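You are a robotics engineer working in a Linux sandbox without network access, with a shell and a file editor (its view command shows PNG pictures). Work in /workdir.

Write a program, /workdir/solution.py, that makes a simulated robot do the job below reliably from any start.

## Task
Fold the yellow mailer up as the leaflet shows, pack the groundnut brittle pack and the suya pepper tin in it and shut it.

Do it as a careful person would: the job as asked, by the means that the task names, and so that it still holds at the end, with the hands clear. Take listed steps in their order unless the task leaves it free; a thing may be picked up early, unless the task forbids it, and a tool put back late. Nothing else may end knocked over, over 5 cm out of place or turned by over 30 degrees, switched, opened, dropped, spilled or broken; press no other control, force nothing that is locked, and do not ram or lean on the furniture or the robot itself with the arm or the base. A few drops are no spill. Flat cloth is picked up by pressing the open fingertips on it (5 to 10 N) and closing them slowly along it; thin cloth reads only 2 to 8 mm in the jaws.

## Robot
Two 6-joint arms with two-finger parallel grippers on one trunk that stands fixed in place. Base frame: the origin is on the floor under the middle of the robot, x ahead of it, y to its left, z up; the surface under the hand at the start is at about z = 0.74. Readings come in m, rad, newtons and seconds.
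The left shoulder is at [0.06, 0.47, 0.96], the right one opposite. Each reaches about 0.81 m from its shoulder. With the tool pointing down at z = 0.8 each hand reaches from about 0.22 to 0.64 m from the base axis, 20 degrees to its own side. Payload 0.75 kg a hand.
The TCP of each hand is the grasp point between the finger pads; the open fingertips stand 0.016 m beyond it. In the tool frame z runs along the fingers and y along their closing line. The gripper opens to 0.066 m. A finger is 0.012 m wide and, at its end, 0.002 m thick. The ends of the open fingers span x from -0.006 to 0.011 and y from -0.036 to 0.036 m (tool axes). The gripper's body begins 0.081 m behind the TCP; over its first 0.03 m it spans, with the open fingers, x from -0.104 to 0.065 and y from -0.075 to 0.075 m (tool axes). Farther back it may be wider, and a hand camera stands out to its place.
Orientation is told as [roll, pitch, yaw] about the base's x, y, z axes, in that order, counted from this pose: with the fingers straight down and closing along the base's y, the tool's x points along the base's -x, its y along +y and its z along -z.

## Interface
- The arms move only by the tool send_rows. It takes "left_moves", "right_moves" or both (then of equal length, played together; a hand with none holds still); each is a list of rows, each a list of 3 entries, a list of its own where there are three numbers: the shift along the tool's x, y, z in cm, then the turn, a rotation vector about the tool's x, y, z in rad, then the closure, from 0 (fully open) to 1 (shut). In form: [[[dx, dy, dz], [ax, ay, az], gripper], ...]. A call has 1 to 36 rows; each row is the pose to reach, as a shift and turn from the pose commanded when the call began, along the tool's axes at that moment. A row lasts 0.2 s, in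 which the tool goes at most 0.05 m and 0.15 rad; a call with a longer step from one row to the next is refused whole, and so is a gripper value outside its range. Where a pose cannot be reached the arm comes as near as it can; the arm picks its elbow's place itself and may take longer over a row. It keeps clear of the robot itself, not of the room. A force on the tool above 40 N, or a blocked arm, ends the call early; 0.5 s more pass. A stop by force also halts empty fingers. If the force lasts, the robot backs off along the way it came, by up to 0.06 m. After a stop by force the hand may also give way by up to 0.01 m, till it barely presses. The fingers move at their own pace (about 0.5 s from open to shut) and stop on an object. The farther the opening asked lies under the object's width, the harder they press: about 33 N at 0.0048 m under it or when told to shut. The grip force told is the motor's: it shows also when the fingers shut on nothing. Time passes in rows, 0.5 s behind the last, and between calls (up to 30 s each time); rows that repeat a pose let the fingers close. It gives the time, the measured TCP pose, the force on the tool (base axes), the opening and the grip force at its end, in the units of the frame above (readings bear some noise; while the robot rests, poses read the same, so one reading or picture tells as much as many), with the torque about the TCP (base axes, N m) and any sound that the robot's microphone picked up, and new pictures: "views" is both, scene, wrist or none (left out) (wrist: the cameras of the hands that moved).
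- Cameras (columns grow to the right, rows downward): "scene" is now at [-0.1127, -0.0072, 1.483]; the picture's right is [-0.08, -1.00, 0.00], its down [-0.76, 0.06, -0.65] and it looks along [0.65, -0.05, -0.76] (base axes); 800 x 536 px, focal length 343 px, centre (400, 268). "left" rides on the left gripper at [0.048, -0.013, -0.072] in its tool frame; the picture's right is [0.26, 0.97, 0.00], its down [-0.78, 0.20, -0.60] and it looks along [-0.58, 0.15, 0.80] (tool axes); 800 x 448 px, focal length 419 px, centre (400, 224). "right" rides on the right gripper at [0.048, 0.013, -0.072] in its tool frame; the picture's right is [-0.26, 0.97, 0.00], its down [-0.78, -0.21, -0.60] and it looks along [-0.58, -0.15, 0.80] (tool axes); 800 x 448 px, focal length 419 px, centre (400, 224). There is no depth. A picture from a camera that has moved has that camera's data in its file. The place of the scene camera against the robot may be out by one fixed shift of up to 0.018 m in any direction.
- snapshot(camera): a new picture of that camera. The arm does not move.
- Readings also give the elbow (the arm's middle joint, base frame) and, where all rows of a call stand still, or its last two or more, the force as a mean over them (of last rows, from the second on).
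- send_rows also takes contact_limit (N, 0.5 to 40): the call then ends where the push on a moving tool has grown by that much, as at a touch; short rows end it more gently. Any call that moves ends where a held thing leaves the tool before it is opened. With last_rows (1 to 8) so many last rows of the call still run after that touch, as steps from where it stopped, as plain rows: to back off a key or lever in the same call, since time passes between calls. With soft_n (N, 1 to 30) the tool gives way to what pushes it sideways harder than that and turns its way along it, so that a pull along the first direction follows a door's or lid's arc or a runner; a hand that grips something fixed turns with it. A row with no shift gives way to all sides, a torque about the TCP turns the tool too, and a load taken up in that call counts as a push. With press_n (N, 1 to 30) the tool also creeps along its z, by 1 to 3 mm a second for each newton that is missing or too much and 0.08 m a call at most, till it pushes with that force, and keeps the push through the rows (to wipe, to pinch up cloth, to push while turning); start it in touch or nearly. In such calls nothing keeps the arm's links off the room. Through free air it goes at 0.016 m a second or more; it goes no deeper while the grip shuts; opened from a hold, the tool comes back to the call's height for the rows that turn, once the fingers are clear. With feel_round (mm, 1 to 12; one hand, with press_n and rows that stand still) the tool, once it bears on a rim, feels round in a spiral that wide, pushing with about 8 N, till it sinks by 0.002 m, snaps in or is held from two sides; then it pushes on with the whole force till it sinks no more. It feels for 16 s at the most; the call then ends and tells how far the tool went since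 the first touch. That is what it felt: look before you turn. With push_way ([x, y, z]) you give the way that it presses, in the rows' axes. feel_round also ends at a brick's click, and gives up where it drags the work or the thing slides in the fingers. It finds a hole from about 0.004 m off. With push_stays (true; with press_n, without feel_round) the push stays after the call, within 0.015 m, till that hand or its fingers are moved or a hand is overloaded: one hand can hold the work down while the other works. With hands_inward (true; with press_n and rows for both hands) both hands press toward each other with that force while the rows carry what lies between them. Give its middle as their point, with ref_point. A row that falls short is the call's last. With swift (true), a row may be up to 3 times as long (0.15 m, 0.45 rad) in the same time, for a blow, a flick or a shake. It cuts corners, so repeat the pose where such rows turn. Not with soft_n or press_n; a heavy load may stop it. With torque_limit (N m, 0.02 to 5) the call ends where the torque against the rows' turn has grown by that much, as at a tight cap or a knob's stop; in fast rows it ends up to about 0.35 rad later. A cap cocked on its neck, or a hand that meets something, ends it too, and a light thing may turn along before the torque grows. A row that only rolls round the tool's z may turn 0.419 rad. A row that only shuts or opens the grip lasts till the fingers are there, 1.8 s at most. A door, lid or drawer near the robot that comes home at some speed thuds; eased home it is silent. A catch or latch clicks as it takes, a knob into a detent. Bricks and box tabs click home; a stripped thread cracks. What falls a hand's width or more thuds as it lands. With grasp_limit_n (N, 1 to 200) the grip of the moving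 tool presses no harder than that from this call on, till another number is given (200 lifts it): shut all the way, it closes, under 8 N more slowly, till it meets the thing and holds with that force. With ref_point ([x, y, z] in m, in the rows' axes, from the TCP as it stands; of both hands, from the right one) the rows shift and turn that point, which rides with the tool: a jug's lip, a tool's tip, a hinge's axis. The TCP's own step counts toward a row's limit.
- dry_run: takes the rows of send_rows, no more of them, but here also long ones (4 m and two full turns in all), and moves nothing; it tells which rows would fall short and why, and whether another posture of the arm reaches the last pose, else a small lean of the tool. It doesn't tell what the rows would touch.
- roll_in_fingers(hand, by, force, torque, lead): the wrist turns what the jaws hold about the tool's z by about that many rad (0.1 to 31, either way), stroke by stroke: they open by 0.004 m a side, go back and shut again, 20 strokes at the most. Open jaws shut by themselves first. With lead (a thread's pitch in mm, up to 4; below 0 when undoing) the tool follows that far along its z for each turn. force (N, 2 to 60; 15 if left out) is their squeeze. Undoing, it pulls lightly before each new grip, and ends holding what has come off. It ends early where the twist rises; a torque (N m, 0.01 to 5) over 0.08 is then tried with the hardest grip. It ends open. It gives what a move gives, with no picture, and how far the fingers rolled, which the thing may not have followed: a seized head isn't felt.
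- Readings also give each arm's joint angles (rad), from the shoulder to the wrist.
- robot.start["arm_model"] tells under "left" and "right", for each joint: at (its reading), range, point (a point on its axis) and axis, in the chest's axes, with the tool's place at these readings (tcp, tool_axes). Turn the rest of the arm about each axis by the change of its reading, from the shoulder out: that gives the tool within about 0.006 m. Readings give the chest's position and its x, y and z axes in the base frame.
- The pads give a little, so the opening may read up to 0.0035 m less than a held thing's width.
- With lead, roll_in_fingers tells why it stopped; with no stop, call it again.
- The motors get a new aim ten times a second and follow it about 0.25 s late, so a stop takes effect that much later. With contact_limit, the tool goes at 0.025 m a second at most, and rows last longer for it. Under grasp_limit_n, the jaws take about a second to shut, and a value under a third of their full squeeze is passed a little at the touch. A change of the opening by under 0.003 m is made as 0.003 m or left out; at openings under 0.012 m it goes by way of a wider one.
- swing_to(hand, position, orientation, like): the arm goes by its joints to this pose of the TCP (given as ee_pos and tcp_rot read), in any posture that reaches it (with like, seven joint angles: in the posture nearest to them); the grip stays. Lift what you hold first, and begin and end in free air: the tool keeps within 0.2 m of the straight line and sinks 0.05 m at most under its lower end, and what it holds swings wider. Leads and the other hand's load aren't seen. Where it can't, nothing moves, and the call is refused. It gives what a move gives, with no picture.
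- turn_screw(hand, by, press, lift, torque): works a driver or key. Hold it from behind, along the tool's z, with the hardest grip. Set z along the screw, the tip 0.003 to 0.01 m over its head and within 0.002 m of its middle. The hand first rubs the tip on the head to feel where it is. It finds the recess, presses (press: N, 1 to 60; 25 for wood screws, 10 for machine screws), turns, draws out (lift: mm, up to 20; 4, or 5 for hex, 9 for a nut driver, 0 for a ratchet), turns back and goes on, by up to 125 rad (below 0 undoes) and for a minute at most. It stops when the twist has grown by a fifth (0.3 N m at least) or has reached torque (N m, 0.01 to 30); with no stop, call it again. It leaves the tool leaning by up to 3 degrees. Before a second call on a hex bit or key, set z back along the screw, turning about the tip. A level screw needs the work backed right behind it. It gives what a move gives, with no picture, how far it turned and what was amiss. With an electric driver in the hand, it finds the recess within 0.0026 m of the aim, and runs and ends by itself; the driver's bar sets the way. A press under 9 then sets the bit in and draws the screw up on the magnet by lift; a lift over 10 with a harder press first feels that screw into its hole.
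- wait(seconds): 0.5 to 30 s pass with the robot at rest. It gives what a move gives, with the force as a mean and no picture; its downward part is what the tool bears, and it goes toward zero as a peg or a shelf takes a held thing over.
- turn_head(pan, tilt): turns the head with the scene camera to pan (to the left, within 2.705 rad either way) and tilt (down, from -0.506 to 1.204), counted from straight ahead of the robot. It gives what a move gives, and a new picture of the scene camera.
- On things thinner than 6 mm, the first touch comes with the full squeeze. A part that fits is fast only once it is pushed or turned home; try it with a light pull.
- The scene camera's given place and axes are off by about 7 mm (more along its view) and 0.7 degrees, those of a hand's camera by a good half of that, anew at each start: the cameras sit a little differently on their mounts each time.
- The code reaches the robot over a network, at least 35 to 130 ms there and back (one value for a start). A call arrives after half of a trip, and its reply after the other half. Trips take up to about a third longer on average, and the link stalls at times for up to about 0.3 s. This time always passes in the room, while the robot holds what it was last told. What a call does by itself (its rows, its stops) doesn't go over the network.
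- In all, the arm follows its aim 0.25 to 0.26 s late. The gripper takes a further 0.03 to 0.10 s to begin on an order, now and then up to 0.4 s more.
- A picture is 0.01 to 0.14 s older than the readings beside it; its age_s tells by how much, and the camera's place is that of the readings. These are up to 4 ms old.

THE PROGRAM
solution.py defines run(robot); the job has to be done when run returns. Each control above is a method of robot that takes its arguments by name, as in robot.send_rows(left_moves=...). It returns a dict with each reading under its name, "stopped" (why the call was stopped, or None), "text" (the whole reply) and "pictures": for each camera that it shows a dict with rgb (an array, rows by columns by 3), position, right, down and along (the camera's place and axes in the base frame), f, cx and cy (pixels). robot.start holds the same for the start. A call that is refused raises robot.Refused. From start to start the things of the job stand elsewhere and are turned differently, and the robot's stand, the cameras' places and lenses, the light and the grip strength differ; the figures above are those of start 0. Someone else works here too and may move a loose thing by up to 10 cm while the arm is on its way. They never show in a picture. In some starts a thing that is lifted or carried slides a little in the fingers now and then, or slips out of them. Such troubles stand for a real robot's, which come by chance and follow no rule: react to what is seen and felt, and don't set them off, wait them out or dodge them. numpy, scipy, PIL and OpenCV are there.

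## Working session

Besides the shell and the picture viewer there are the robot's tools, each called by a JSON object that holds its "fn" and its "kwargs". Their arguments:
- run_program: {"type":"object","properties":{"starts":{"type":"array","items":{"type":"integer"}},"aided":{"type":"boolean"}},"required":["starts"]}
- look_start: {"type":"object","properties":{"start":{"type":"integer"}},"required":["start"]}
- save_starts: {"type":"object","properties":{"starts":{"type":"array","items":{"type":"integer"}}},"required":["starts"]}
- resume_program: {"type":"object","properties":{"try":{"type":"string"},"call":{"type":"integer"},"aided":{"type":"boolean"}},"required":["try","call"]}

Start 0 reads:
clock: 0.0
left_ee_pos: [0.2873, 0.0205, 1.0667]
left_tcp_rot: [0.014, 0.01, -0.005]
left_wrist_force: [0.6, -0.9, 0.6]
left_ft_torque: [0.03, 0.02, 0.01]
left_gripper_width: 0.0659
left_gripper_force: 0.1
left_joint angles: [1.101, 0.621, 0.0, 0.62, 0.003, 1.918, 1.096]
left_elbow: [0.1609, 0.2709, 1.169]
right_ee_pos: [0.3468, -0.2329, 1.0304]
right_tcp_rot: [-0.009, 0.01, 0.0]
right_wrist_force: [1.1, 0.1, -0.3]
right_ft_torque: [0.04, -0.03, 0.0]
right_gripper_width: 0.0659
right_gripper_force: 0.1
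right_joint angles: [0.691, 0.056, 0.0, 1.602, 0.0, 1.497, 0.689]
right_elbow: [0.118, -0.4219, 1.256]
chest position: [-0.0, -0.0001, 0.9601]
chest axes: [[1.0, -0.0002, 0.0], [0.0002, 1.0, 0.0], [0.0, 0.0, 1.0]]
head pan, tilt: [-0.077, 0.862]
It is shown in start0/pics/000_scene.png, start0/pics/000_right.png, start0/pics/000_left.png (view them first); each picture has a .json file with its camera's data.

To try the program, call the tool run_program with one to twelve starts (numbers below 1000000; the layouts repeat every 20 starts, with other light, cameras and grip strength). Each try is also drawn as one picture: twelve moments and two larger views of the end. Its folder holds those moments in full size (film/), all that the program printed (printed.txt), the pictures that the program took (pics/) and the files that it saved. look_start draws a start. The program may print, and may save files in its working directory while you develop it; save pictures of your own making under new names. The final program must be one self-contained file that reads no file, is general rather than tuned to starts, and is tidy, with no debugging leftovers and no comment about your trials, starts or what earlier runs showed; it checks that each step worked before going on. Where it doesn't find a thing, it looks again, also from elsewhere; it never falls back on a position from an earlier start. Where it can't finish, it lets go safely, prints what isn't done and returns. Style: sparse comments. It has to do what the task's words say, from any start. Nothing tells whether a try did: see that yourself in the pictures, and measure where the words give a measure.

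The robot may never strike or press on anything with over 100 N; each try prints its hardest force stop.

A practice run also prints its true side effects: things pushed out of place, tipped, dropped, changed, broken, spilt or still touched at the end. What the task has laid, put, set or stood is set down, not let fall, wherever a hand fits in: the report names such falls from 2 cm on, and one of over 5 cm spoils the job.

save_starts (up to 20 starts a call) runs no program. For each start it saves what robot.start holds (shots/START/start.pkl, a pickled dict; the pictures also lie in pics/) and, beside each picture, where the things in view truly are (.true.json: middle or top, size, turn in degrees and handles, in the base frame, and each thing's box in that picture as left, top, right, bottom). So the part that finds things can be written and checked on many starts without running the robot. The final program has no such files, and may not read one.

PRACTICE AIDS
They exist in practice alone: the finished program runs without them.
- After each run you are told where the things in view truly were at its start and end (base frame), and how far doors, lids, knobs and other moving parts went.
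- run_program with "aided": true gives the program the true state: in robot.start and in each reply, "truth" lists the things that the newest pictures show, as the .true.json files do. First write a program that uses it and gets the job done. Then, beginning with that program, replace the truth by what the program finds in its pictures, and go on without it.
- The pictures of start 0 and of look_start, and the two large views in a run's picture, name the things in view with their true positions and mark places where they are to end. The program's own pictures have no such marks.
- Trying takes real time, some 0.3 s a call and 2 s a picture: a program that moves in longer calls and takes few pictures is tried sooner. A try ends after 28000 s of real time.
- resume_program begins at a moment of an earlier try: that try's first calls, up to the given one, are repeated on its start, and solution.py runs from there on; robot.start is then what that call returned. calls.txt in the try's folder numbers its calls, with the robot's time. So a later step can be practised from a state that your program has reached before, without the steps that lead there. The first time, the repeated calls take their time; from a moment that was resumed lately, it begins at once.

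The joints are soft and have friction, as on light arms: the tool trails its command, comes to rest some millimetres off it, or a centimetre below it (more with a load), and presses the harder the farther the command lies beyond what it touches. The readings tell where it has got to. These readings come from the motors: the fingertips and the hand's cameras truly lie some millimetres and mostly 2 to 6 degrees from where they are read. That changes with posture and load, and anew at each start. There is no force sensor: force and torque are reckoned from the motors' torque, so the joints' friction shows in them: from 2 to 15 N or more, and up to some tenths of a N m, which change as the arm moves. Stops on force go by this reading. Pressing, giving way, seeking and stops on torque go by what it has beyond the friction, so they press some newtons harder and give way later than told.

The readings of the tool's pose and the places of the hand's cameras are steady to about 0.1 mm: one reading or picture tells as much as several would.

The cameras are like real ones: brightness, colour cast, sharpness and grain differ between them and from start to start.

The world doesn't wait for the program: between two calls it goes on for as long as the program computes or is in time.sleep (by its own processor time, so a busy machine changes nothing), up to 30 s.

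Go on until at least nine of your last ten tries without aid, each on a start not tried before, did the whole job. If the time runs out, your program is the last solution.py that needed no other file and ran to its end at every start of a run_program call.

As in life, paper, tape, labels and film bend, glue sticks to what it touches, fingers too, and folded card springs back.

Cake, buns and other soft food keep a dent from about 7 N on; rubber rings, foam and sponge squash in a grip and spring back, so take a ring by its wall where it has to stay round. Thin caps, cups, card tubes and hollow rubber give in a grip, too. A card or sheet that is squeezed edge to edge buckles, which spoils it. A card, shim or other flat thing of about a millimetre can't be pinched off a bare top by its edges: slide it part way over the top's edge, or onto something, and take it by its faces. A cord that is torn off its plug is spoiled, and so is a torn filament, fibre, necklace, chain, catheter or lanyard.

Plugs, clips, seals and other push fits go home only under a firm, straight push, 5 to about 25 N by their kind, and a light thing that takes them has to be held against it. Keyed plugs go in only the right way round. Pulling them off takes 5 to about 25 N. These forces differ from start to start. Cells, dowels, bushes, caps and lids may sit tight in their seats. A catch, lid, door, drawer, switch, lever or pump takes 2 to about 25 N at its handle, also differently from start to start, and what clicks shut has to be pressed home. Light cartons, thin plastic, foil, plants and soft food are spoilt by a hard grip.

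```bash
cd /workdir; ls -laR . | head -50; cat start0/pics/*.json; nproc; free -g; python3 -c "import cv2, scipy, numpy; print(cv2.__version__, scipy.__version__, numpy.__version__)"
```

```text
.:
total 16
drwxr-xr-x  4 agent agent 4096 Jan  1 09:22 .
drwxr-xr-x 22 root  root  4096 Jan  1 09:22 ..
drwxr-xr-x  2 agent agent 4096 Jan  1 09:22 pics
drwxr-xr-x  3 agent agent 4096 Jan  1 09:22 start0

./pics:
total 8
drwxr-xr-x 2 agent agent 4096 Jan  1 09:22 .
drwxr-xr-x 4 agent agent 4096 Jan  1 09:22 ..

./start0:
total 12
drwxr-xr-x 3 agent agent 4096 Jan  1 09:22 .
drwxr-xr-x 4 agent agent 4096 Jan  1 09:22 ..
drwxr-xr-x 2 agent agent 4096 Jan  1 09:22 pics

./start0/pics:
total 1432
drwxr-xr-x 2 agent agent   4096 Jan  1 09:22 .
drwxr-xr-x 3 agent agent   4096 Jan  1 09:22 ..
-rw-r--r-- 1 agent agent    195 Jan  1  1970 000_left.json
-rw-r--r-- 1 agent agent 461328 Jan  1  1970 000_left.png
-rw-r--r-- 1 agent agent    198 Jan  1  1970 000_right.json
-rw-r--r-- 1 agent agent 399140 Jan  1  1970 000_right.png
-rw-r--r-- 1 agent agent    200 Jan  1  1970 000_scene.json
-rw-r--r-- 1 agent agent 578380 Jan  1  1970 000_scene.png
{"position": [0.24, 0.007, 1.1394], "right": [-0.2516, 0.9676, 0.0183], "down": [0.7825, 0.1923, 0.5922], "along": [0.5695, 0.1634, -0.8056], "f": 418.8, "cx": 400.0, "cy": 224.0, "age_s": 0.056}{"position": [0.2995, -0.2192, 1.1028], "right": [0.2546, 0.967, -0.0098], "down": [0.782, -0.1999, 0.5903], "along": [0.5689, -0.158, -0.8071], "f": 418.8, "cx": 400.0, "cy": 224.0, "age_s": 0.047}{"position": [-0.1127, -0.0072, 1.483], "right": [-0.0761, -0.9971, 0.0], "down": [-0.7575, 0.0578, -0.6503], "along": [0.6484, -0.0495, -0.7597], "f": 343.2, "cx": 400.0, "cy": 268.0, "age_s": 0.045}2
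               total        used        free      shared  buff/cache   available
Mem:               3           0           3           0           0           3
Swap:              0           0           0
4.12.0 1.16.1 2.3.5
```

View /workdir/start0/pics/000_scene.png

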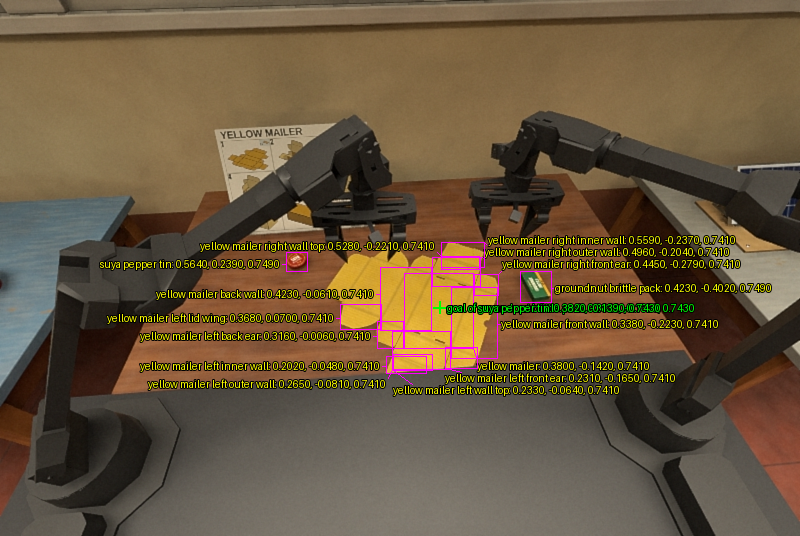

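View /workdir/start0/pics/000_right.png

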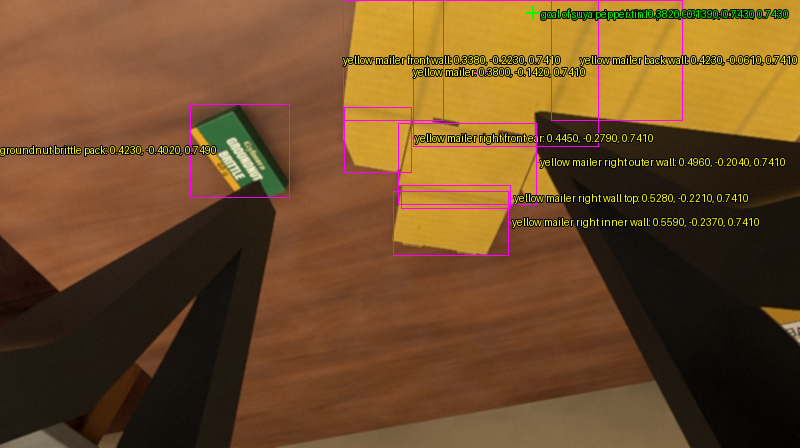

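View /workdir/start0/pics/000_left.png

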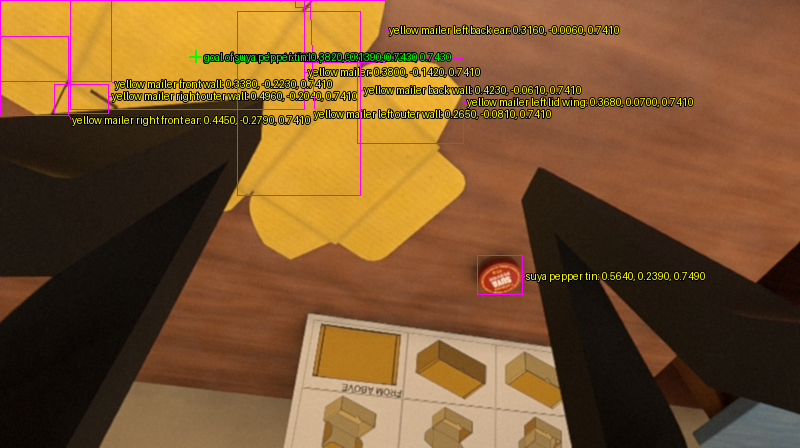

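{"fn": "save_starts", "kwargs": {"starts": [0,1,2,3,4,5,6,7,8,9,10,11,12,13,14,15,16,17,18,19]}}

```text
shots/0: start.pkl, pics/000_scene.true.json, pics/000_right.true.json, pics/000_left.true.json
shots/1: start.pkl, pics/000_scene.true.json, pics/000_right.true.json, pics/000_left.true.json
shots/2: start.pkl, pics/000_scene.true.json, pics/000_right.true.json, pics/000_left.true.json
shots/3: start.pkl, pics/000_scene.true.json, pics/000_right.true.json, pics/000_left.true.json
shots/4: start.pkl, pics/000_scene.true.json, pics/000_right.true.json, pics/000_left.true.json
shots/5: start.pkl, pics/000_scene.true.json, pics/000_right.true.json, pics/000_left.true.json
shots/6: start.pkl, pics/000_scene.true.json, pics/000_right.true.json, pics/000_left.true.json
shots/7: start.pkl, pics/000_scene.true.json, pics/000_right.true.json, pics/000_left.true.json
shots/8: start.pkl, pics/000_scene.true.json, pics/000_right.true.json, pics/000_left.true.json
shots/9: start.pkl, pics/000_scene.true.json, pics/000_right.true.json, pics/000_left.true.json
shots/10: start.pkl, pics/000_scene.true.json, pics/000_right.true.json, pics/000_left.true.json
shots/11: start.pkl, pics/000_scene.true.json, pics/000_right.true.json, pics/000_left.true.json
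shots/12: start.pkl, pics/000_scene.true.json, pics/000_right.true.json, pics/000_left.true.json
shots/13: start.pkl, pics/000_scene.true.json, pics/000_right.true.json, pics/000_left.true.json
shots/14: start.pkl, pics/000_scene.true.json, pics/000_right.true.json, pics/000_left.true.json
shots/15: start.pkl, pics/000_scene.true.json, pics/000_right.true.json, pics/000_left.true.json
shots/16: start.pkl, pics/000_scene.true.json, pics/000_right.true.json, pics/000_left.true.json
shots/17: start.pkl, pics/000_scene.true.json, pics/000_right.true.json, pics/000_left.true.json
shots/18: start.pkl, pics/000_scene.true.json, pics/000_right.true.json, pics/000_left.true.json
shots/19: start.pkl, pics/000_scene.true.json, pics/000_right.true.json, pics/000_left.true.json
```

```bash
cd /workdir; ls shots/0 shots/0/pics; cat shots/0/pics/000_scene.true.json; echo; python3 -c "
import pickle
d=pickle.load(open('shots/0/start.pkl','rb'))
for k,v in d.items():
    if k=='pictures':
        for c,p in v.items(): print(c,{a:(b if a!='rgb' else b.shape) for a,b in p.items()})
    else: print(k,v)
"
```

```text
shots/0:
pics
start.pkl

shots/0/pics:
000_left.json
000_left.png
000_left.true.json
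000_right.json
000_right.png
000_right.true.json
000_scene.json
000_scene.png
000_scene.true.json
{"time_s": 0.0, "things": [{"name": "yellow mailer", "centre": [0.38, -0.142, 0.741], "size": [0.196, 0.118, 0.003], "yaw": -28.0, "tilt": 0, "foot_top_z": [0.74, 0.743], "box": [404, 273, 473, 348]}, {"name": "groundnut brittle pack", "centre": [0.423, -0.402, 0.749], "size": [0.085, 0.045, 0.019], "yaw": 6.0, "tilt": 0, "foot_top_z": [0.74, 0.759], "box": [520, 271, 551, 302]}, {"name": "yellow mailer inside", "top": [0.382, -0.139, 0.743], "size": [0.152, 0.091], "yaw": -28.0}, {"name": "suya pepper tin", "centre": [0.564, 0.239, 0.749], "size": [0.054, 0.054, 0.019], "yaw": -50.0, "tilt": 0, "foot_top_z": [0.74, 0.759], "box": [286, 252, 307, 271]}, {"name": "yellow mailer front wall", "centre": [0.338, -0.223, 0.741], "moves": "turns", "axis": [-0.88, 0.47, 0.0], "pivot": [0.353, -0.195, 0.741], "now": 0.0, "shut_open": [90.0, 0.0], "box": [451, 287, 497, 358]}, {"name": "yellow mailer right front ear", "centre": [0.445, -0.279, 0.741], "handles": [[0.465, -0.285, 0.741]], "moves": "turns", "axis": [-0.47, -0.88, 0.0], "pivot": [0.421, -0.268, 0.741], "now": -0.0, "shut_open": [90.0, 0.0], "box": [474, 274, 498, 295]}, {"name": "yellow mailer left front ear", "centre": [0.231, -0.165, 0.741], "handles": [[0.215, -0.152, 0.741]], "moves": "turns", "axis": [0.47, 0.88, 0.0], "pivot": [0.253, -0.179, 0.741], "now": -0.0, "shut_open": [90.0, 0.0], "box": [445, 347, 477, 368]}, {"name": "yellow mailer left back ear", "centre": [0.316, -0.006, 0.741], "handles": [[0.295, 0.0, 0.741]], "moves": "turns", "axis": [0.47, 0.88, 0.0], "pivot": [0.34, -0.016, 0.741], "now": 0.0, "shut_open": [90.0, 0.0], "box": [377, 321, 403, 348]}, {"name": "yellow mailer right outer wall", "centre":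 [0.496, -0.204, 0.741], "moves": "turns", "axis": [-0.47, -0.88, 0.0], "pivot": [0.467, -0.189, 0.741], "now": -0.0, "shut_open": [90.0, 0.0], "box": [432, 257, 480, 286]}, {"name": "yellow mailer left lid wing", "centre": [0.368, 0.07, 0.741], "handles": [[0.352, 0.092, 0.741]], "moves": "turns", "axis": [0.47, 0.88, 0.0], "pivot": [0.388, 0.057, 0.741], "now": 0.0, "shut_open": [90.0, 0.0], "box": [340, 304, 381, 329]}, {"name": "yellow mailer left outer wall", "centre": [0.265, -0.081, 0.741], "moves": "turns", "axis": [0.47, 0.88, 0.0], "pivot": [0.294, -0.096, 0.741], "now": -0.0, "shut_open": [90.0, 0.0], "box": [392, 331, 450, 369]}, {"name": "yellow mailer left wall top", "centre": [0.233, -0.064, 0.741], "moves": "turns", "axis": [0.47, 0.88, 0.0], "pivot": [0.236, -0.066, 0.741], "now": 0.0, "shut_open": [90.0, 0.0], "box": [393, 354, 432, 370]}, {"name": "yellow mailer left inner wall", "centre": [0.202, -0.048, 0.741], "handles": [[0.18, -0.036, 0.741]], "moves": "turns", "axis": [0.47, 0.88, 0.0], "pivot": [0.23, -0.063, 0.741], "now": 0.0, "shut_open": [90.0, 0.0], "box": [386, 356, 426, 373]}, {"name": "yellow mailer right wall top", "centre": [0.528, -0.221, 0.741], "moves": "turns", "axis": [-0.47, -0.88, 0.0], "pivot": [0.525, -0.219, 0.741], "now": 0.0, "shut_open": [90.0, 0.0], "box": [441, 256, 479, 269]}, {"name": "yellow mailer back wall", "centre": [0.423, -0.061, 0.741], "moves": "turns", "axis": [0.88, -0.47, 0.0], "pivot": [0.408, -0.09, 0.741], "now": -0.0, "shut_open": [90.0, 0.0], "box": [380, 267, 431, 330]}, {"name": "yellow mailer right inner wall", "centre": [0.559, -0.237, 0.741], "handles": [[0.58, -0.249, 0.741]], "moves": "turns", "axis": [-0.47, -0.88, 0.0], "pivot": [0.531, -0.222, 0.741], "now": 0.0, "shut_open": [90.0, 0.0], "box":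 [441, 242, 484, 267]}]}
stopped None
text clock: 0.0
left_ee_pos: [0.2873, 0.0205, 1.0667]
left_tcp_rot: [0.014, 0.01, -0.005]
left_wrist_force: [0.6, -0.9, 0.6]
left_ft_torque: [0.03, 0.02, 0.01]
left_gripper_width: 0.0659
left_gripper_force: 0.1
left_joint angles: [1.101, 0.621, 0.0, 0.62, 0.003, 1.918, 1.096]
left_elbow: [0.1609, 0.2709, 1.169]
right_ee_pos: [0.3468, -0.2329, 1.0304]
right_tcp_rot: [-0.009, 0.01, 0.0]
right_wrist_force: [1.1, 0.1, -0.3]
right_ft_torque: [0.04, -0.03, 0.0]
right_gripper_width: 0.0659
right_gripper_force: 0.1
right_joint angles: [0.691, 0.056, 0.0, 1.602, 0.0, 1.497, 0.689]
right_elbow: [0.118, -0.4219, 1.256]
chest position: [-0.0, -0.0001, 0.9601]
chest axes: [[1.0, -0.0002, 0.0], [0.0002, 1.0, 0.0], [0.0, 0.0, 1.0]]
head pan, tilt: [-0.077, 0.862]
clock 0.0
left_ee_pos [0.2873, 0.0205, 1.0667]
left_tcp_rot [0.014, 0.01, -0.005]
left_wrist_force [0.6, -0.9, 0.6]
left_ft_torque [0.03, 0.02, 0.01]
left_gripper_width 0.0659
left_gripper_force 0.1
left_joint angles [1.101, 0.621, 0.0, 0.62, 0.003, 1.918, 1.096]
left_elbow [0.1609, 0.2709, 1.169]
right_ee_pos [0.3468, -0.2329, 1.0304]
right_tcp_rot [-0.009, 0.01, 0.0]
right_wrist_force [1.1, 0.1, -0.3]
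right_ft_torque [0.04, -0.03, 0.0]
right_gripper_width 0.0659
right_gripper_force 0.1
right_joint angles [0.691, 0.056, 0.0, 1.602, 0.0, 1.497, 0.689]
right_elbow [0.118, -0.4219, 1.256]
chest position [-0.0, -0.0001, 0.9601]
chest axes [[1.0, -0.0002, 0.0], [0.0002, 1.0, 0.0], [0.0, 0.0, 1.0]]
head pan, tilt [-0.077, 0.862]
scene {'position': array([-0.1127, -0.0072,  1.483 ]), 'right': array([-0.0761, -0.9971,  0.    ]), 'down': array([-0.7575,  0.0578, -0.6503]), 'along': array([ 0.6484, -0.0495, -0.7597]), 'f': 343.2, 'cx': 400.0, 'cy': 268.0, 'age_s': 0.045, 'rgb': (536, 800, 3)}
right {'position': array([ 0.2995, -0.2192,  1.1028]), 'right': array([ 0.2546,  0.967 , -0.0098]), 'down': array([ 0.782 , -0.1999,  0.5903]), 'along': array([ 0.5689, -0.158 , -0.8071]), 'f': 418.8, 'cx': 400.0, 'cy': 224.0, 'age_s': 0.047, 'rgb': (448, 800, 3)}
left {'position': array([0.24  , 0.007 , 1.1394]), 'right': array([-0.2516,  0.9676,  0.0183]), 'down': array([0.7825, 0.1923, 0.5922]), 'along': array([ 0.5695,  0.1634, -0.8056]), 'f': 418.8, 'cx': 400.0, 'cy': 224.0, 'age_s': 0.056, 'rgb': (448, 800, 3)}
arm_model {'left': {'at': [1.10165, 0.62204, 0.0, 0.61924, 0.00314, 1.91847, 1.09676], 'range': [[-3.05433, 3.05433], [-1.81514, 1.22173], [0.0, 0.0], [0.03491, 3.10669], [-3.05433, 3.05433], [-1.8326, 2.19911], [-3.05433, 3.05433]], 'point': [[0.06, 0.47, -0.0481], [0.06, 0.47, 0.0], [0.06, 0.47, 0.0], [0.1609, 0.2709, 0.2091], [0.2464, 0.1021, 0.2738], [0.2892, 0.0177, 0.3062], [0.2881, 0.0193, 0.2015]], 'axis': [[0.0, 0.0, -1.0], [0.892, 0.4521, 0.0], [0.0, 0.0, 0.0], [0.892, 0.4521, 0.0], [-0.4277, 0.844, -0.3236], [0.8924, 0.4512, -0.0029], [0.0107, -0.0148, 0.9998]], 'slides': [False, False, False, False, False, False, False], 'tcp': [0.2871, 0.0207, 0.1065], 'tool_axes':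 [[-0.9999, 0.0052, 0.01], [0.0053, 0.9999, 0.0148], [-0.0099, 0.0148, -0.9998]]}, 'right': {'at': [0.69132, 0.05533, 0.0, 1.60274, -0.00017, 1.49784, 0.68993], 'range': [[-3.05433, 3.05433], [-1.81514, 1.22173], [0.0, 0.0], [0.03491, 3.10669], [-3.05433, 3.05433], [-1.8326, 2.19911], [-3.05433, 3.05433]], 'point': [[0.06, -0.47, -0.048], [0.06, -0.47, 0.0], [0.06, -0.47, 0.0], [0.1186, -0.4215, 0.2963], [0.2721, -0.2945, 0.2789], [0.3488, -0.231, 0.2701], [0.3477, -0.2319, 0.1654]], 'axis': [[0.0, 0.0, 1.0], [-0.6375, 0.7704, 0.0], [0.0, 0.0, 0.0], [-0.6375, 0.7704, 0.0], [0.7675, 0.6351, -0.087], [-0.6376, 0.7704, -0.0001], [-0.0108, -0.0091, -0.9999]], 'slides': [False, False, False, False, False, False, False], 'tcp': [0.3467, -0.2328, 0.0704], 'tool_axes': [[-1.0, -0.0005, 0.01], [-0.0006, 1.0, -0.0091], [-0.01, -0.0091, -0.9999]]}}
```

```bash
cd /workdir; cat > mont.py <<'E'
import sys,cv2,numpy as np
def mont(files,cols,out,scale=1.0,crop=None):
    ims=[]
    for f in files:
        im=cv2.imread(f) if isinstance(f,str) else f
        if crop: im=im[crop[1]:crop[3],crop[0]:crop[2]]
        im=cv2.resize(im,None,fx=scale,fy=scale,interpolation=cv2.INTER_AREA if scale<1 else cv2.INTER_CUBIC)
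        ims.append(im)
    h=max(i.shape[0] for i in ims); w=max(i.shape[1] for i in ims)
    rows=(len(ims)+cols-1)//cols
    M=np.zeros((rows*h,cols*w,3),np.uint8)
    for k,i in enumerate(ims):
        M[k//cols*h:k//cols*h+i.shape[0],k%cols*w:k%cols*w+i.shape[1]]=i
    cv2.imwrite(out,M)
E
python3 -c "
from mont import *
mont([f'shots/{i}/pics/000_scene.png' for i in range(0,20)],4,'m1.png',1.0,(160,90,660,420))
"
python3 - <<'E'
import json,pickle
for i in range(20):
    T={}
    for c in ['scene','left','right']:
        for t in json.load(open(f'/workdir/shots/{i}/pics/000_{c}.true.json'))['things']: T[t['name']]=t
    print(i,[ (n[:12],T[n].get('centre'),T[n].get('size'),T[n].get('yaw')) for n in T if 'size' in T[n] and 'inside' not in n])
E
```

```text
0 [('yellow maile', [0.38, -0.142, 0.741], [0.196, 0.118, 0.003], -28.0), ('groundnut br', [0.423, -0.402, 0.749], [0.085, 0.045, 0.019], 6.0), ('suya pepper ', [0.564, 0.239, 0.749], [0.054, 0.054, 0.019], -50.0)]
1 [('yellow maile', [0.319, 0.087, 0.741], [0.196, 0.118, 0.003], -100.0), ('groundnut br', [0.526, -0.193, 0.749], [0.085, 0.045, 0.019], -97.0), ('suya pepper ', [0.56, 0.285, 0.749], [0.054, 0.054, 0.019], 7.0)]
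2 [('yellow maile', [0.314, -0.02, 0.741], [0.196, 0.118, 0.003], -76.0), ('groundnut br', [0.414, -0.39, 0.749], [0.085, 0.045, 0.019], -125.0), ('suya pepper ', [0.368, 0.26, 0.749], [0.054, 0.054, 0.019], 120.0)]
3 [('yellow maile', [0.324, -0.098, 0.741], [0.196, 0.118, 0.003], -61.0), ('groundnut br', [0.546, -0.266, 0.749], [0.085, 0.045, 0.019], 15.0), ('suya pepper ', [0.509, 0.209, 0.749], [0.054, 0.054, 0.019], -52.0)]
4 [('yellow maile', [0.277, 0.084, 0.741], [0.196, 0.118, 0.003], -101.0), ('groundnut br', [0.599, -0.177, 0.749], [0.085, 0.045, 0.019], 88.0), ('suya pepper ', [0.473, 0.272, 0.749], [0.054, 0.054, 0.019], -44.0)]
5 [('yellow maile', [0.396, -0.092, 0.741], [0.196, 0.118, 0.003], -130.0), ('groundnut br', [0.464, -0.383, 0.749], [0.085, 0.045, 0.019], 91.0), ('suya pepper ', [0.417, 0.206, 0.749], [0.054, 0.054, 0.019], 48.0)]
6 [('yellow maile', [0.289, 0.003, 0.741], [0.196, 0.118, 0.003], -95.0), ('groundnut br', [0.474, -0.292, 0.749], [0.085, 0.045, 0.019], 38.0), ('suya pepper ', [0.467, 0.274, 0.749], [0.054, 0.054, 0.019], 111.0)]
7 [('yellow maile', [0.326, 0.051, 0.741], [0.196, 0.118, 0.003], -53.0), ('groundnut br', [0.649, -0.106, 0.749], [0.085, 0.045, 0.019], 170.0), ('suya pepper ', [0.467, 0.34, 0.749], [0.054, 0.054, 0.019], -117.0)]
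8 [('yellow maile', [0.382, 0.054, 0.741], [0.196, 0.118, 0.003], -51.0), ('groundnut br', [0.612, -0.193, 0.749], [0.085, 0.045, 0.019], -64.0), ('suya pepper ', [0.409, 0.412, 0.749], [0.054, 0.054, 0.019], -42.0), ('leaflet', [0.689, 0.47, 0.873], [0.42, 0.193, 0.265], -81.0)]
9 [('yellow maile', [0.362, 0.117, 0.741], [0.196, 0.118, 0.003], -69.0), ('groundnut br', [0.523, -0.172, 0.749], [0.085, 0.045, 0.019], 175.0), ('suya pepper ', [0.448, 0.384, 0.749], [0.054, 0.054, 0.019], 86.0)]
10 [('yellow maile', [0.324, -0.113, 0.741], [0.196, 0.118, 0.003], -106.0), ('groundnut br', [0.439, -0.325, 0.749], [0.085, 0.045, 0.019], 133.0), ('suya pepper ', [0.427, 0.196, 0.749], [0.054, 0.054, 0.019], -99.0)]
11 [('yellow maile', [0.318, 0.075, 0.741], [0.196, 0.118, 0.003], -68.0), ('groundnut br', [0.466, -0.151, 0.749], [0.085, 0.045, 0.019], -117.0), ('suya pepper ', [0.55, 0.363, 0.749], [0.054, 0.054, 0.019], 61.0)]
12 [('yellow maile', [0.306, 0.016, 0.741], [0.196, 0.118, 0.003], -81.0), ('groundnut br', [0.485, -0.273, 0.749], [0.085, 0.045, 0.019], -5.0), ('suya pepper ', [0.513, 0.244, 0.749], [0.054, 0.054, 0.019], 33.0)]
13 [('yellow maile', [0.322, -0.103, 0.741], [0.196, 0.118, 0.003], -76.0), ('groundnut br', [0.568, -0.33, 0.749], [0.085, 0.045, 0.019], -158.0), ('suya pepper ', [0.473, 0.302, 0.749], [0.054, 0.054, 0.019], 154.0)]
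14 [('yellow maile', [0.362, -0.155, 0.741], [0.196, 0.118, 0.003], -100.0), ('groundnut br', [0.516, -0.397, 0.749], [0.085, 0.045, 0.019], 80.0), ('suya pepper ', [0.353, 0.177, 0.749], [0.054, 0.054, 0.019], 125.0)]
15 [('yellow maile', [0.342, -0.041, 0.741], [0.196, 0.118, 0.003], -114.0), ('groundnut br', [0.462, -0.335, 0.749], [0.085, 0.045, 0.019], -27.0), ('suya pepper ', [0.566, 0.099, 0.749], [0.054, 0.054, 0.019], -145.0)]
16 [('yellow maile', [0.309, 0.01, 0.741], [0.196, 0.118, 0.003], -66.0), ('groundnut br', [0.477, -0.31, 0.749], [0.085, 0.045, 0.019], 0.0), ('suya pepper ', [0.512, 0.336, 0.749], [0.054, 0.054, 0.019], 81.0)]
17 [('yellow maile', [0.357, -0.089, 0.741], [0.196, 0.118, 0.003], -101.0), ('groundnut br', [0.55, -0.298, 0.749], [0.085, 0.045, 0.019], -146.0), ('suya pepper ', [0.383, 0.213, 0.749], [0.054, 0.054, 0.019], -62.0)]
18 [('yellow maile', [0.35, -0.036, 0.741], [0.196, 0.118, 0.003], -120.0), ('groundnut br', [0.513, -0.316, 0.749], [0.085, 0.045, 0.019], -85.0), ('suya pepper ', [0.486, 0.234, 0.749], [0.054, 0.054, 0.019], -63.0)]
19 [('yellow maile', [0.349, -0.115, 0.741], [0.196, 0.118, 0.003], -93.0), ('groundnut br', [0.602, -0.315, 0.749], [0.085, 0.045, 0.019], 176.0), ('suya pepper ', [0.492, 0.174, 0.749], [0.054, 0.054, 0.019], -12.0)]
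```

View /workdir/m1.png

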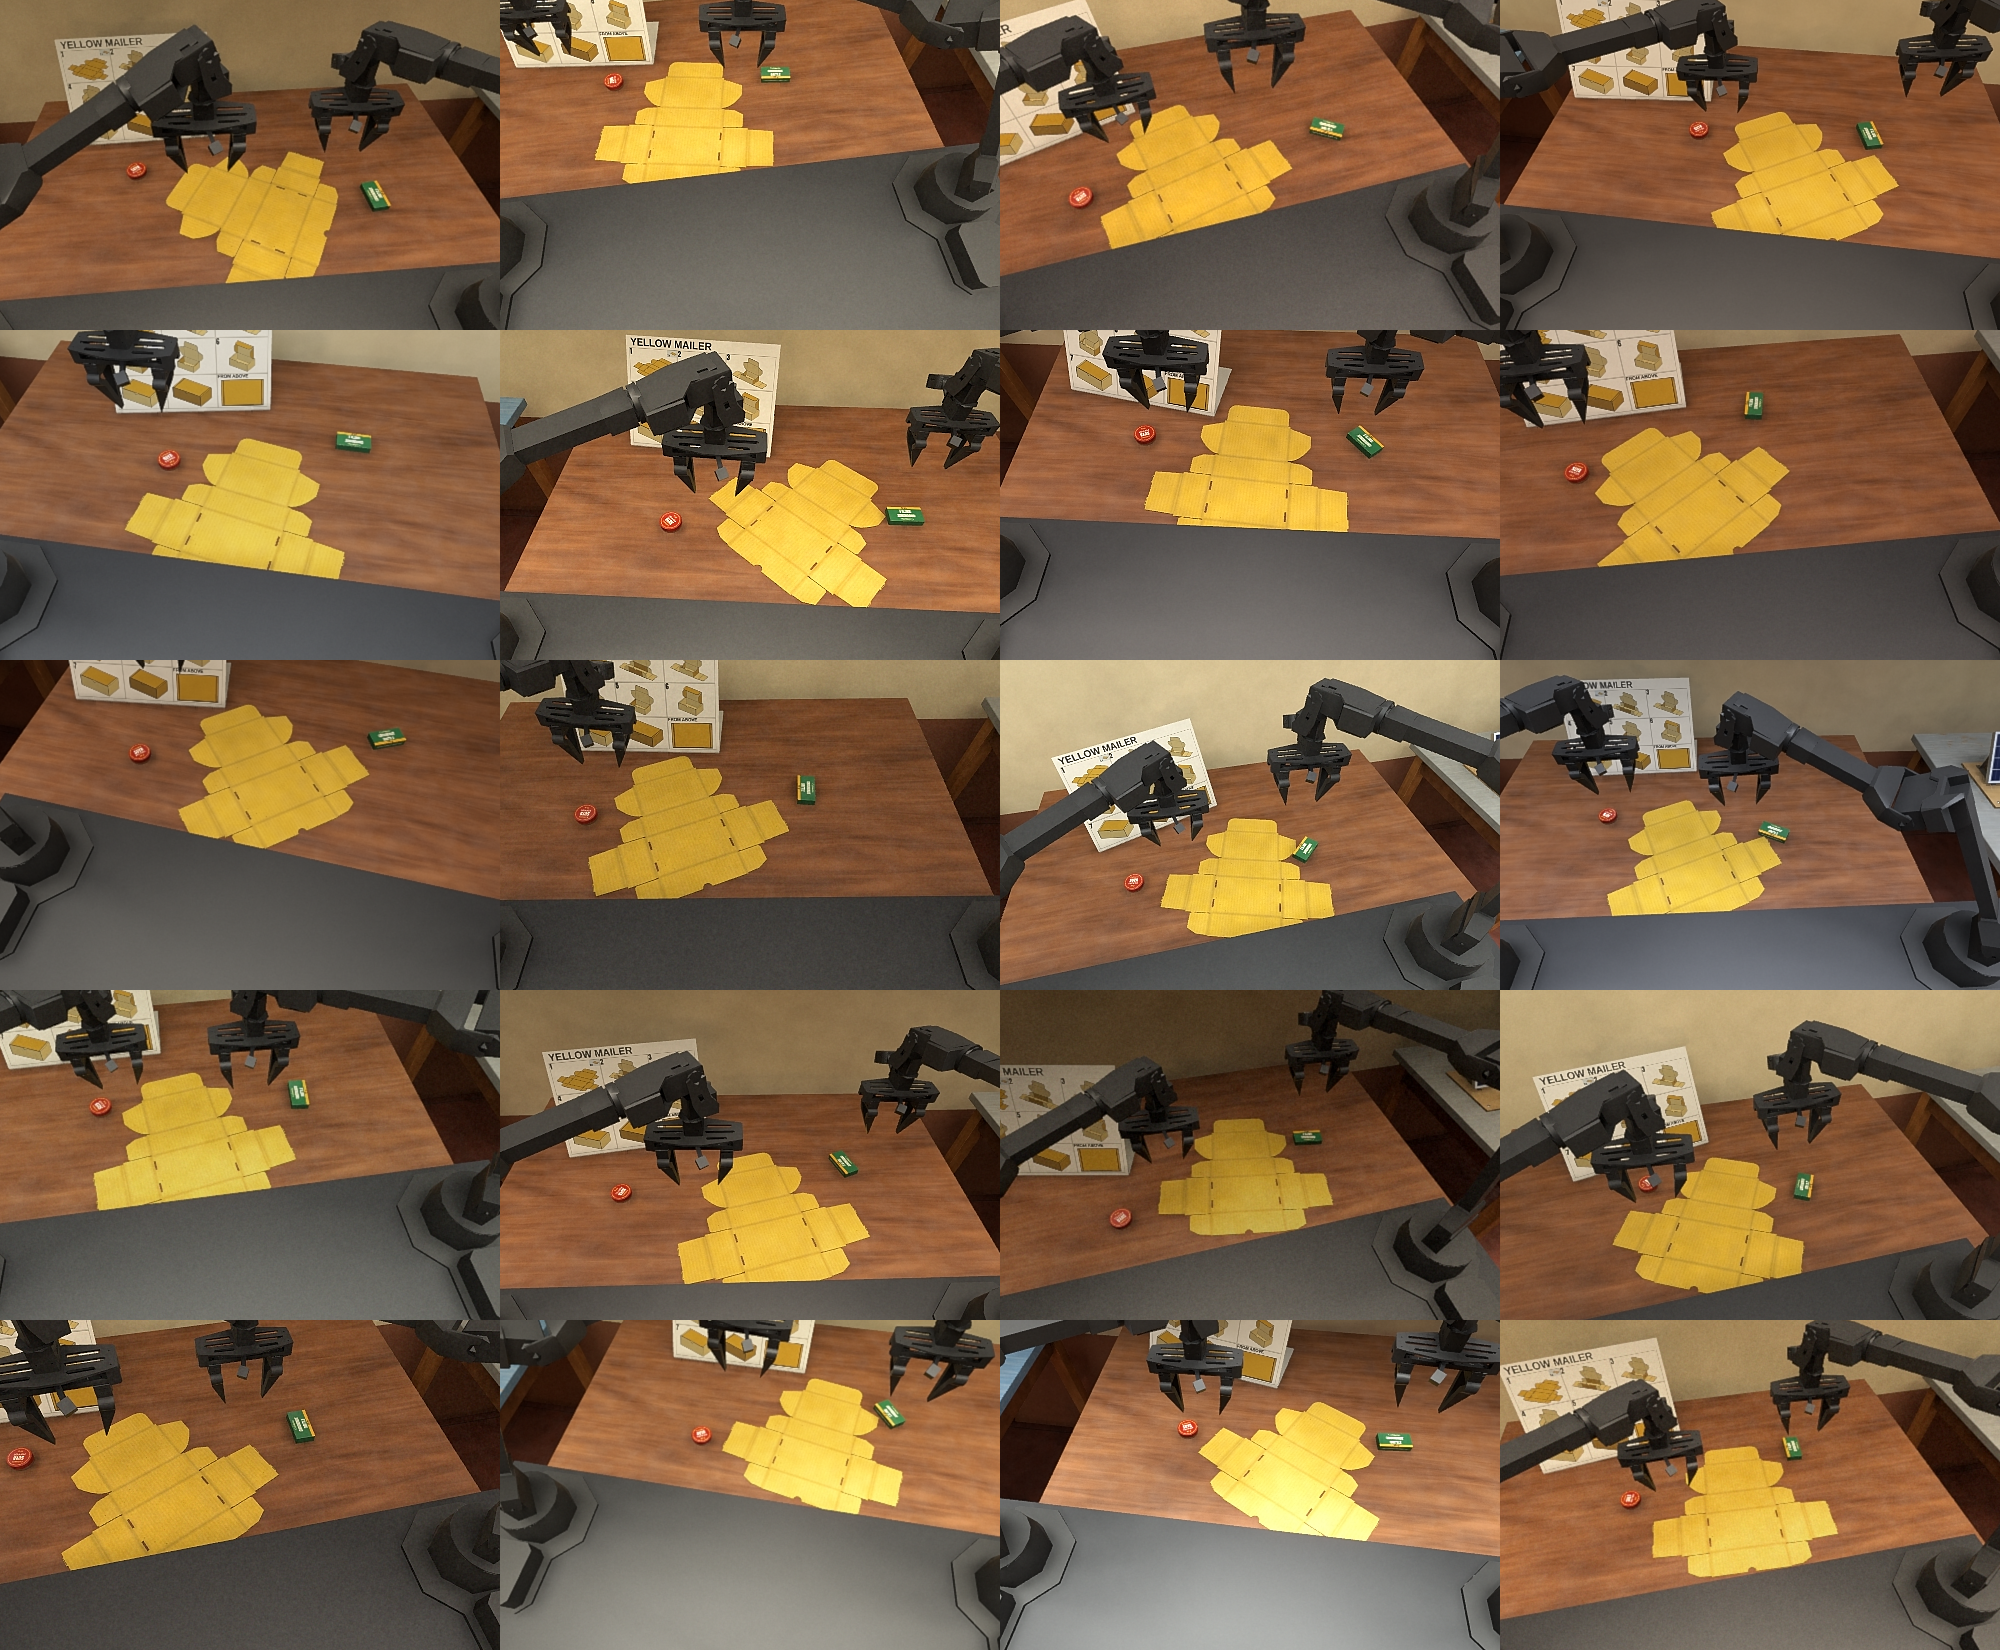

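```bash
cd /workdir; python3 - <<'E'
import json,pickle,numpy as np
A={}
for i in range(20):
    T={}
    for c in ['scene','left','right']:
        for t in json.load(open(f'/workdir/shots/{i}/pics/000_{c}.true.json'))['things']: T[t['name']]=t
    m=T['yellow mailer']; c=np.array(m['centre'])
    # yaw from pivots
    y=np.radians(m['yaw'])
    if 'yellow mailer left inner wall' in T and 'yellow mailer right inner wall' in T:
        d=np.array(T['yellow mailer right inner wall']['handles'][0])-np.array(T['yellow mailer left inner wall']['handles'][0]); y=np.arctan2(d[1],d[0])
    else: continue
    R=np.array([[np.cos(y),-np.sin(y),0],[np.sin(y),np.cos(y),0],[0,0,1]])
    for n,t in T.items():
        if 'mailer' not in n: continue
        for k in ['centre','pivot','top']:
            if k in t: A.setdefault((n,k),[]).append((np.array(t[k])-c)@R)
        if 'handles' in t: A.setdefault((n,'handle'),[]).append((np.array(t['handles'][0])-c)@R)
        if 'axis' in t: A.setdefault((n,'axis'),[]).append(np.array(t['axis'])@R/1000)
        if 'now' in t: A.setdefault((n,'now'),[]).append(np.array([t['now']]+t['shut_open'])/1000)
for k in sorted(A): print(k,len(A[k]),np.round(np.mean(A[k],0)*1000,1),np.round(np.std(A[k],0)*1000,1))
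E
python3 -c "
from mont import *
mont([f'shots/{i}/pics/000_left.png' for i in range(0,20)],4,'m2.png',0.6)
"
```

```text
('yellow mailer', 'centre') 12 [0. 0. 0.] [0. 0. 0.]
('yellow mailer back wall', 'axis') 11 [1. 0. 0.] [0. 0. 0.]
('yellow mailer back wall', 'centre') 11 [-0.1 91.9  0. ] [0.4 0.3 0. ]
('yellow mailer back wall', 'now') 11 [ 0. 90.  0.] [0. 0. 0.]
('yellow mailer back wall', 'pivot') 11 [ 0.1 59.   0. ] [0.5 0.2 0. ]
('yellow mailer front wall', 'axis') 8 [-1. -0.  0.] [0. 0. 0.]
('yellow mailer front wall', 'centre') 8 [  0.5 -91.2   0. ] [0.4 0.3 0. ]
('yellow mailer front wall', 'now') 8 [ 0. 90.  0.] [0. 0. 0.]
('yellow mailer front wall', 'pivot') 8 [  0.3 -59.    0. ] [0.4 0.4 0. ]
('yellow mailer inside', 'top') 12 [0.1 3.9 2. ] [0.3 0.4 0. ]
('yellow mailer left back ear', 'axis') 10 [0. 1. 0.] [0. 0. 0.]
('yellow mailer left back ear', 'centre') 10 [-121.2   90.2    0. ] [0.4 0.2 0. ]
('yellow mailer left back ear', 'handle') 10 [-142.    86.2    0. ] [0.3 0.5 0. ]
('yellow mailer left back ear', 'now') 10 [ 0. 90.  0.] [0. 0. 0.]
('yellow mailer left back ear', 'pivot') 10 [-94.8  92.3   0. ] [0.3 0.3 0. ]
('yellow mailer left front ear', 'axis') 9 [-0.  1.  0.] [0. 0. 0.]
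('yellow mailer left front ear', 'centre') 9 [-121.1  -90.2    0. ] [0.5 0.3 0. ]
('yellow mailer left front ear', 'handle') 9 [-141.7  -86.1    0. ] [0.5 0.3 0. ]
('yellow mailer left front ear', 'now') 9 [ 0. 90.  0.] [0. 0. 0.]
('yellow mailer left front ear', 'pivot') 9 [-94.8 -92.2   0. ] [0.3 0.4 0. ]
('yellow mailer left inner wall', 'axis') 12 [-0.  1.  0.] [0. 0. 0.]
('yellow mailer left inner wall', 'centre') 12 [-202.   -0.    0.] [0.3 0.4 0. ]
('yellow mailer left inner wall', 'handle') 12 [-226.4    0.     0. ] [0.3 0.3 0. ]
('yellow mailer left inner wall', 'now') 12 [ 0. 90.  0.] [0. 0. 0.]
('yellow mailer left inner wall', 'pivot') 12 [-170.1    0.     0. ] [0.4 0.5 0. ]
('yellow mailer left lid wing', 'axis') 5 [0. 1. 0.] [0. 0. 0.]
('yellow mailer left lid wing', 'centre') 5 [-111.1  181.8    0. ] [0.6 0.2 0. ]
('yellow mailer left lid wing', 'handle') 5 [-135.   193.5    0. ] [0.4 0.2 0. ]
('yellow mailer left lid wing', 'now') 5 [ 0. 90.  0.] [0. 0. 0.]
('yellow mailer left lid wing', 'pivot') 5 [-86.8 179.6   0. ] [0.3 0.2 0. ]
('yellow mailer left outer wall', 'axis') 12 [-0.  1.  0.] [0. 0. 0.]
('yellow mailer left outer wall', 'centre') 12 [-130.9   -0.     0. ] [0.4 0.4 0. ]
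('yellow mailer left outer wall', 'now') 12 [ 0. 90.  0.] [0. 0. 0.]
('yellow mailer left outer wall', 'pivot') 12 [-98.1   0.    0. ] [0.5 0.4 0. ]
('yellow mailer left wall top', 'axis') 12 [-0.  1.  0.] [0. 0. 0.]
('yellow mailer left wall top', 'centre') 12 [-166.9    0.     0. ] [0.5 0.3 0. ]
('yellow mailer left wall top', 'now') 12 [ 0. 90.  0.] [0. 0. 0.]
('yellow mailer left wall top', 'pivot') 12 [-163.3   -0.     0. ] [0.3 0.4 0. ]
('yellow mailer lid', 'axis') 3 [ 1. -0.  0.] [0. 0. 0.]
('yellow mailer lid', 'centre') 3 [  0.  181.3   0. ] [0.6 0.3 0. ]
('yellow mailer lid', 'now') 3 [ 0. 90.  0.] [0. 0. 0.]
('yellow mailer lid', 'pivot') 3 [-1.000e-01  1.239e+02  0.000e+00] [0.2 0.4 0. ]
('yellow mailer right back ear', 'axis') 11 [ 0. -1.  0.] [0. 0. 0.]
('yellow mailer right back ear', 'centre') 11 [121.3  90.2   0. ] [0.4 0.5 0. ]
('yellow mailer right back ear', 'handle') 11 [141.9  86.5   0. ] [0.4 0.4 0. ]
('yellow mailer right back ear', 'now') 11 [ 0. 90.  0.] [0. 0. 0.]
('yellow mailer right back ear', 'pivot') 11 [94.9 92.2  0. ] [0.3 0.3 0. ]
('yellow mailer right front ear', 'axis') 6 [ 0. -1.  0.] [0. 0. 0.]
('yellow mailer right front ear', 'centre') 6 [121.6 -90.1   0. ] [0.3 0.5 0. ]
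('yellow mailer right front ear', 'handle') 6 [142.1 -86.2   0. ] [0.3 0.2 0. ]
('yellow mailer right front ear', 'now') 6 [ 0. 90.  0.] [0. 0. 0.]
('yellow mailer right front ear', 'pivot') 6 [ 95.1 -92.2   0. ] [0.3 0.3 0. ]
('yellow mailer right inner wall', 'axis') 12 [ 0. -1.  0.] [0. 0. 0.]
('yellow mailer right inner wall', 'centre') 12 [2.022e+02 1.000e-01 0.000e+00] [0.4 0.3 0. ]
('yellow mailer right inner wall', 'handle') 12 [226.4   0.    0. ] [0.4 0.3 0. ]
('yellow mailer right inner wall', 'now') 12 [ 0. 90.  0.] [0. 0. 0.]
('yellow mailer right inner wall', 'pivot') 12 [170.2   0.    0. ] [0.5 0.4 0. ]
('yellow mailer right lid wing', 'axis') 8 [ 0. -1.  0.] [0. 0. 0.]
('yellow mailer right lid wing', 'centre') 8 [110.9 182.1   0. ] [0.5 0.4 0. ]
('yellow mailer right lid wing', 'handle') 8 [135.  194.1   0. ] [0.4 0.5 0. ]
('yellow mailer right lid wing', 'now') 8 [ 0. 90.  0.] [0. 0. 0.]
('yellow mailer right lid wing', 'pivot') 8 [ 86.9 179.8   0. ] [0.4 0.4 0. ]
('yellow mailer right outer wall', 'axis') 12 [ 0. -1.  0.] [0. 0. 0.]
('yellow mailer right outer wall', 'centre') 12 [1.309e+02 1.000e-01 0.000e+00] [0.4 0.4 0. ]
('yellow mailer right outer wall', 'now') 12 [ 0. 90.  0.] [0. 0. 0.]
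('yellow mailer right outer wall', 'pivot') 12 [98.5  0.   0. ] [0.4 0.4 0. ]
('yellow mailer right wall top', 'axis') 12 [ 0. -1.  0.] [0. 0. 0.]
('yellow mailer right wall top', 'centre') 12 [167.    0.2   0. ] [0.4 0.5 0. ]
('yellow mailer right wall top', 'now') 12 [ 0. 90.  0.] [0. 0. 0.]
('yellow mailer right wall top', 'pivot') 12 [163.3   0.    0. ] [0.4 0.5 0. ]
('yellow mailer tuck flap', 'axis') 1 [ 1. -0.  0.] [0. 0. 0.]
('yellow mailer tuck flap', 'centre') 1 [ -0.8 267.7   0. ] [0. 0. 0.]
('yellow mailer tuck flap', 'handle') 1 [ -0.9 288.3   0. ] [0. 0. 0.]
('yellow mailer tuck flap', 'now') 1 [ 0. 90.  0.] [0. 0. 0.]
('yellow mailer tuck flap', 'pivot') 1 [ -1.1 238.2   0. ] [0. 0. 0.]
```

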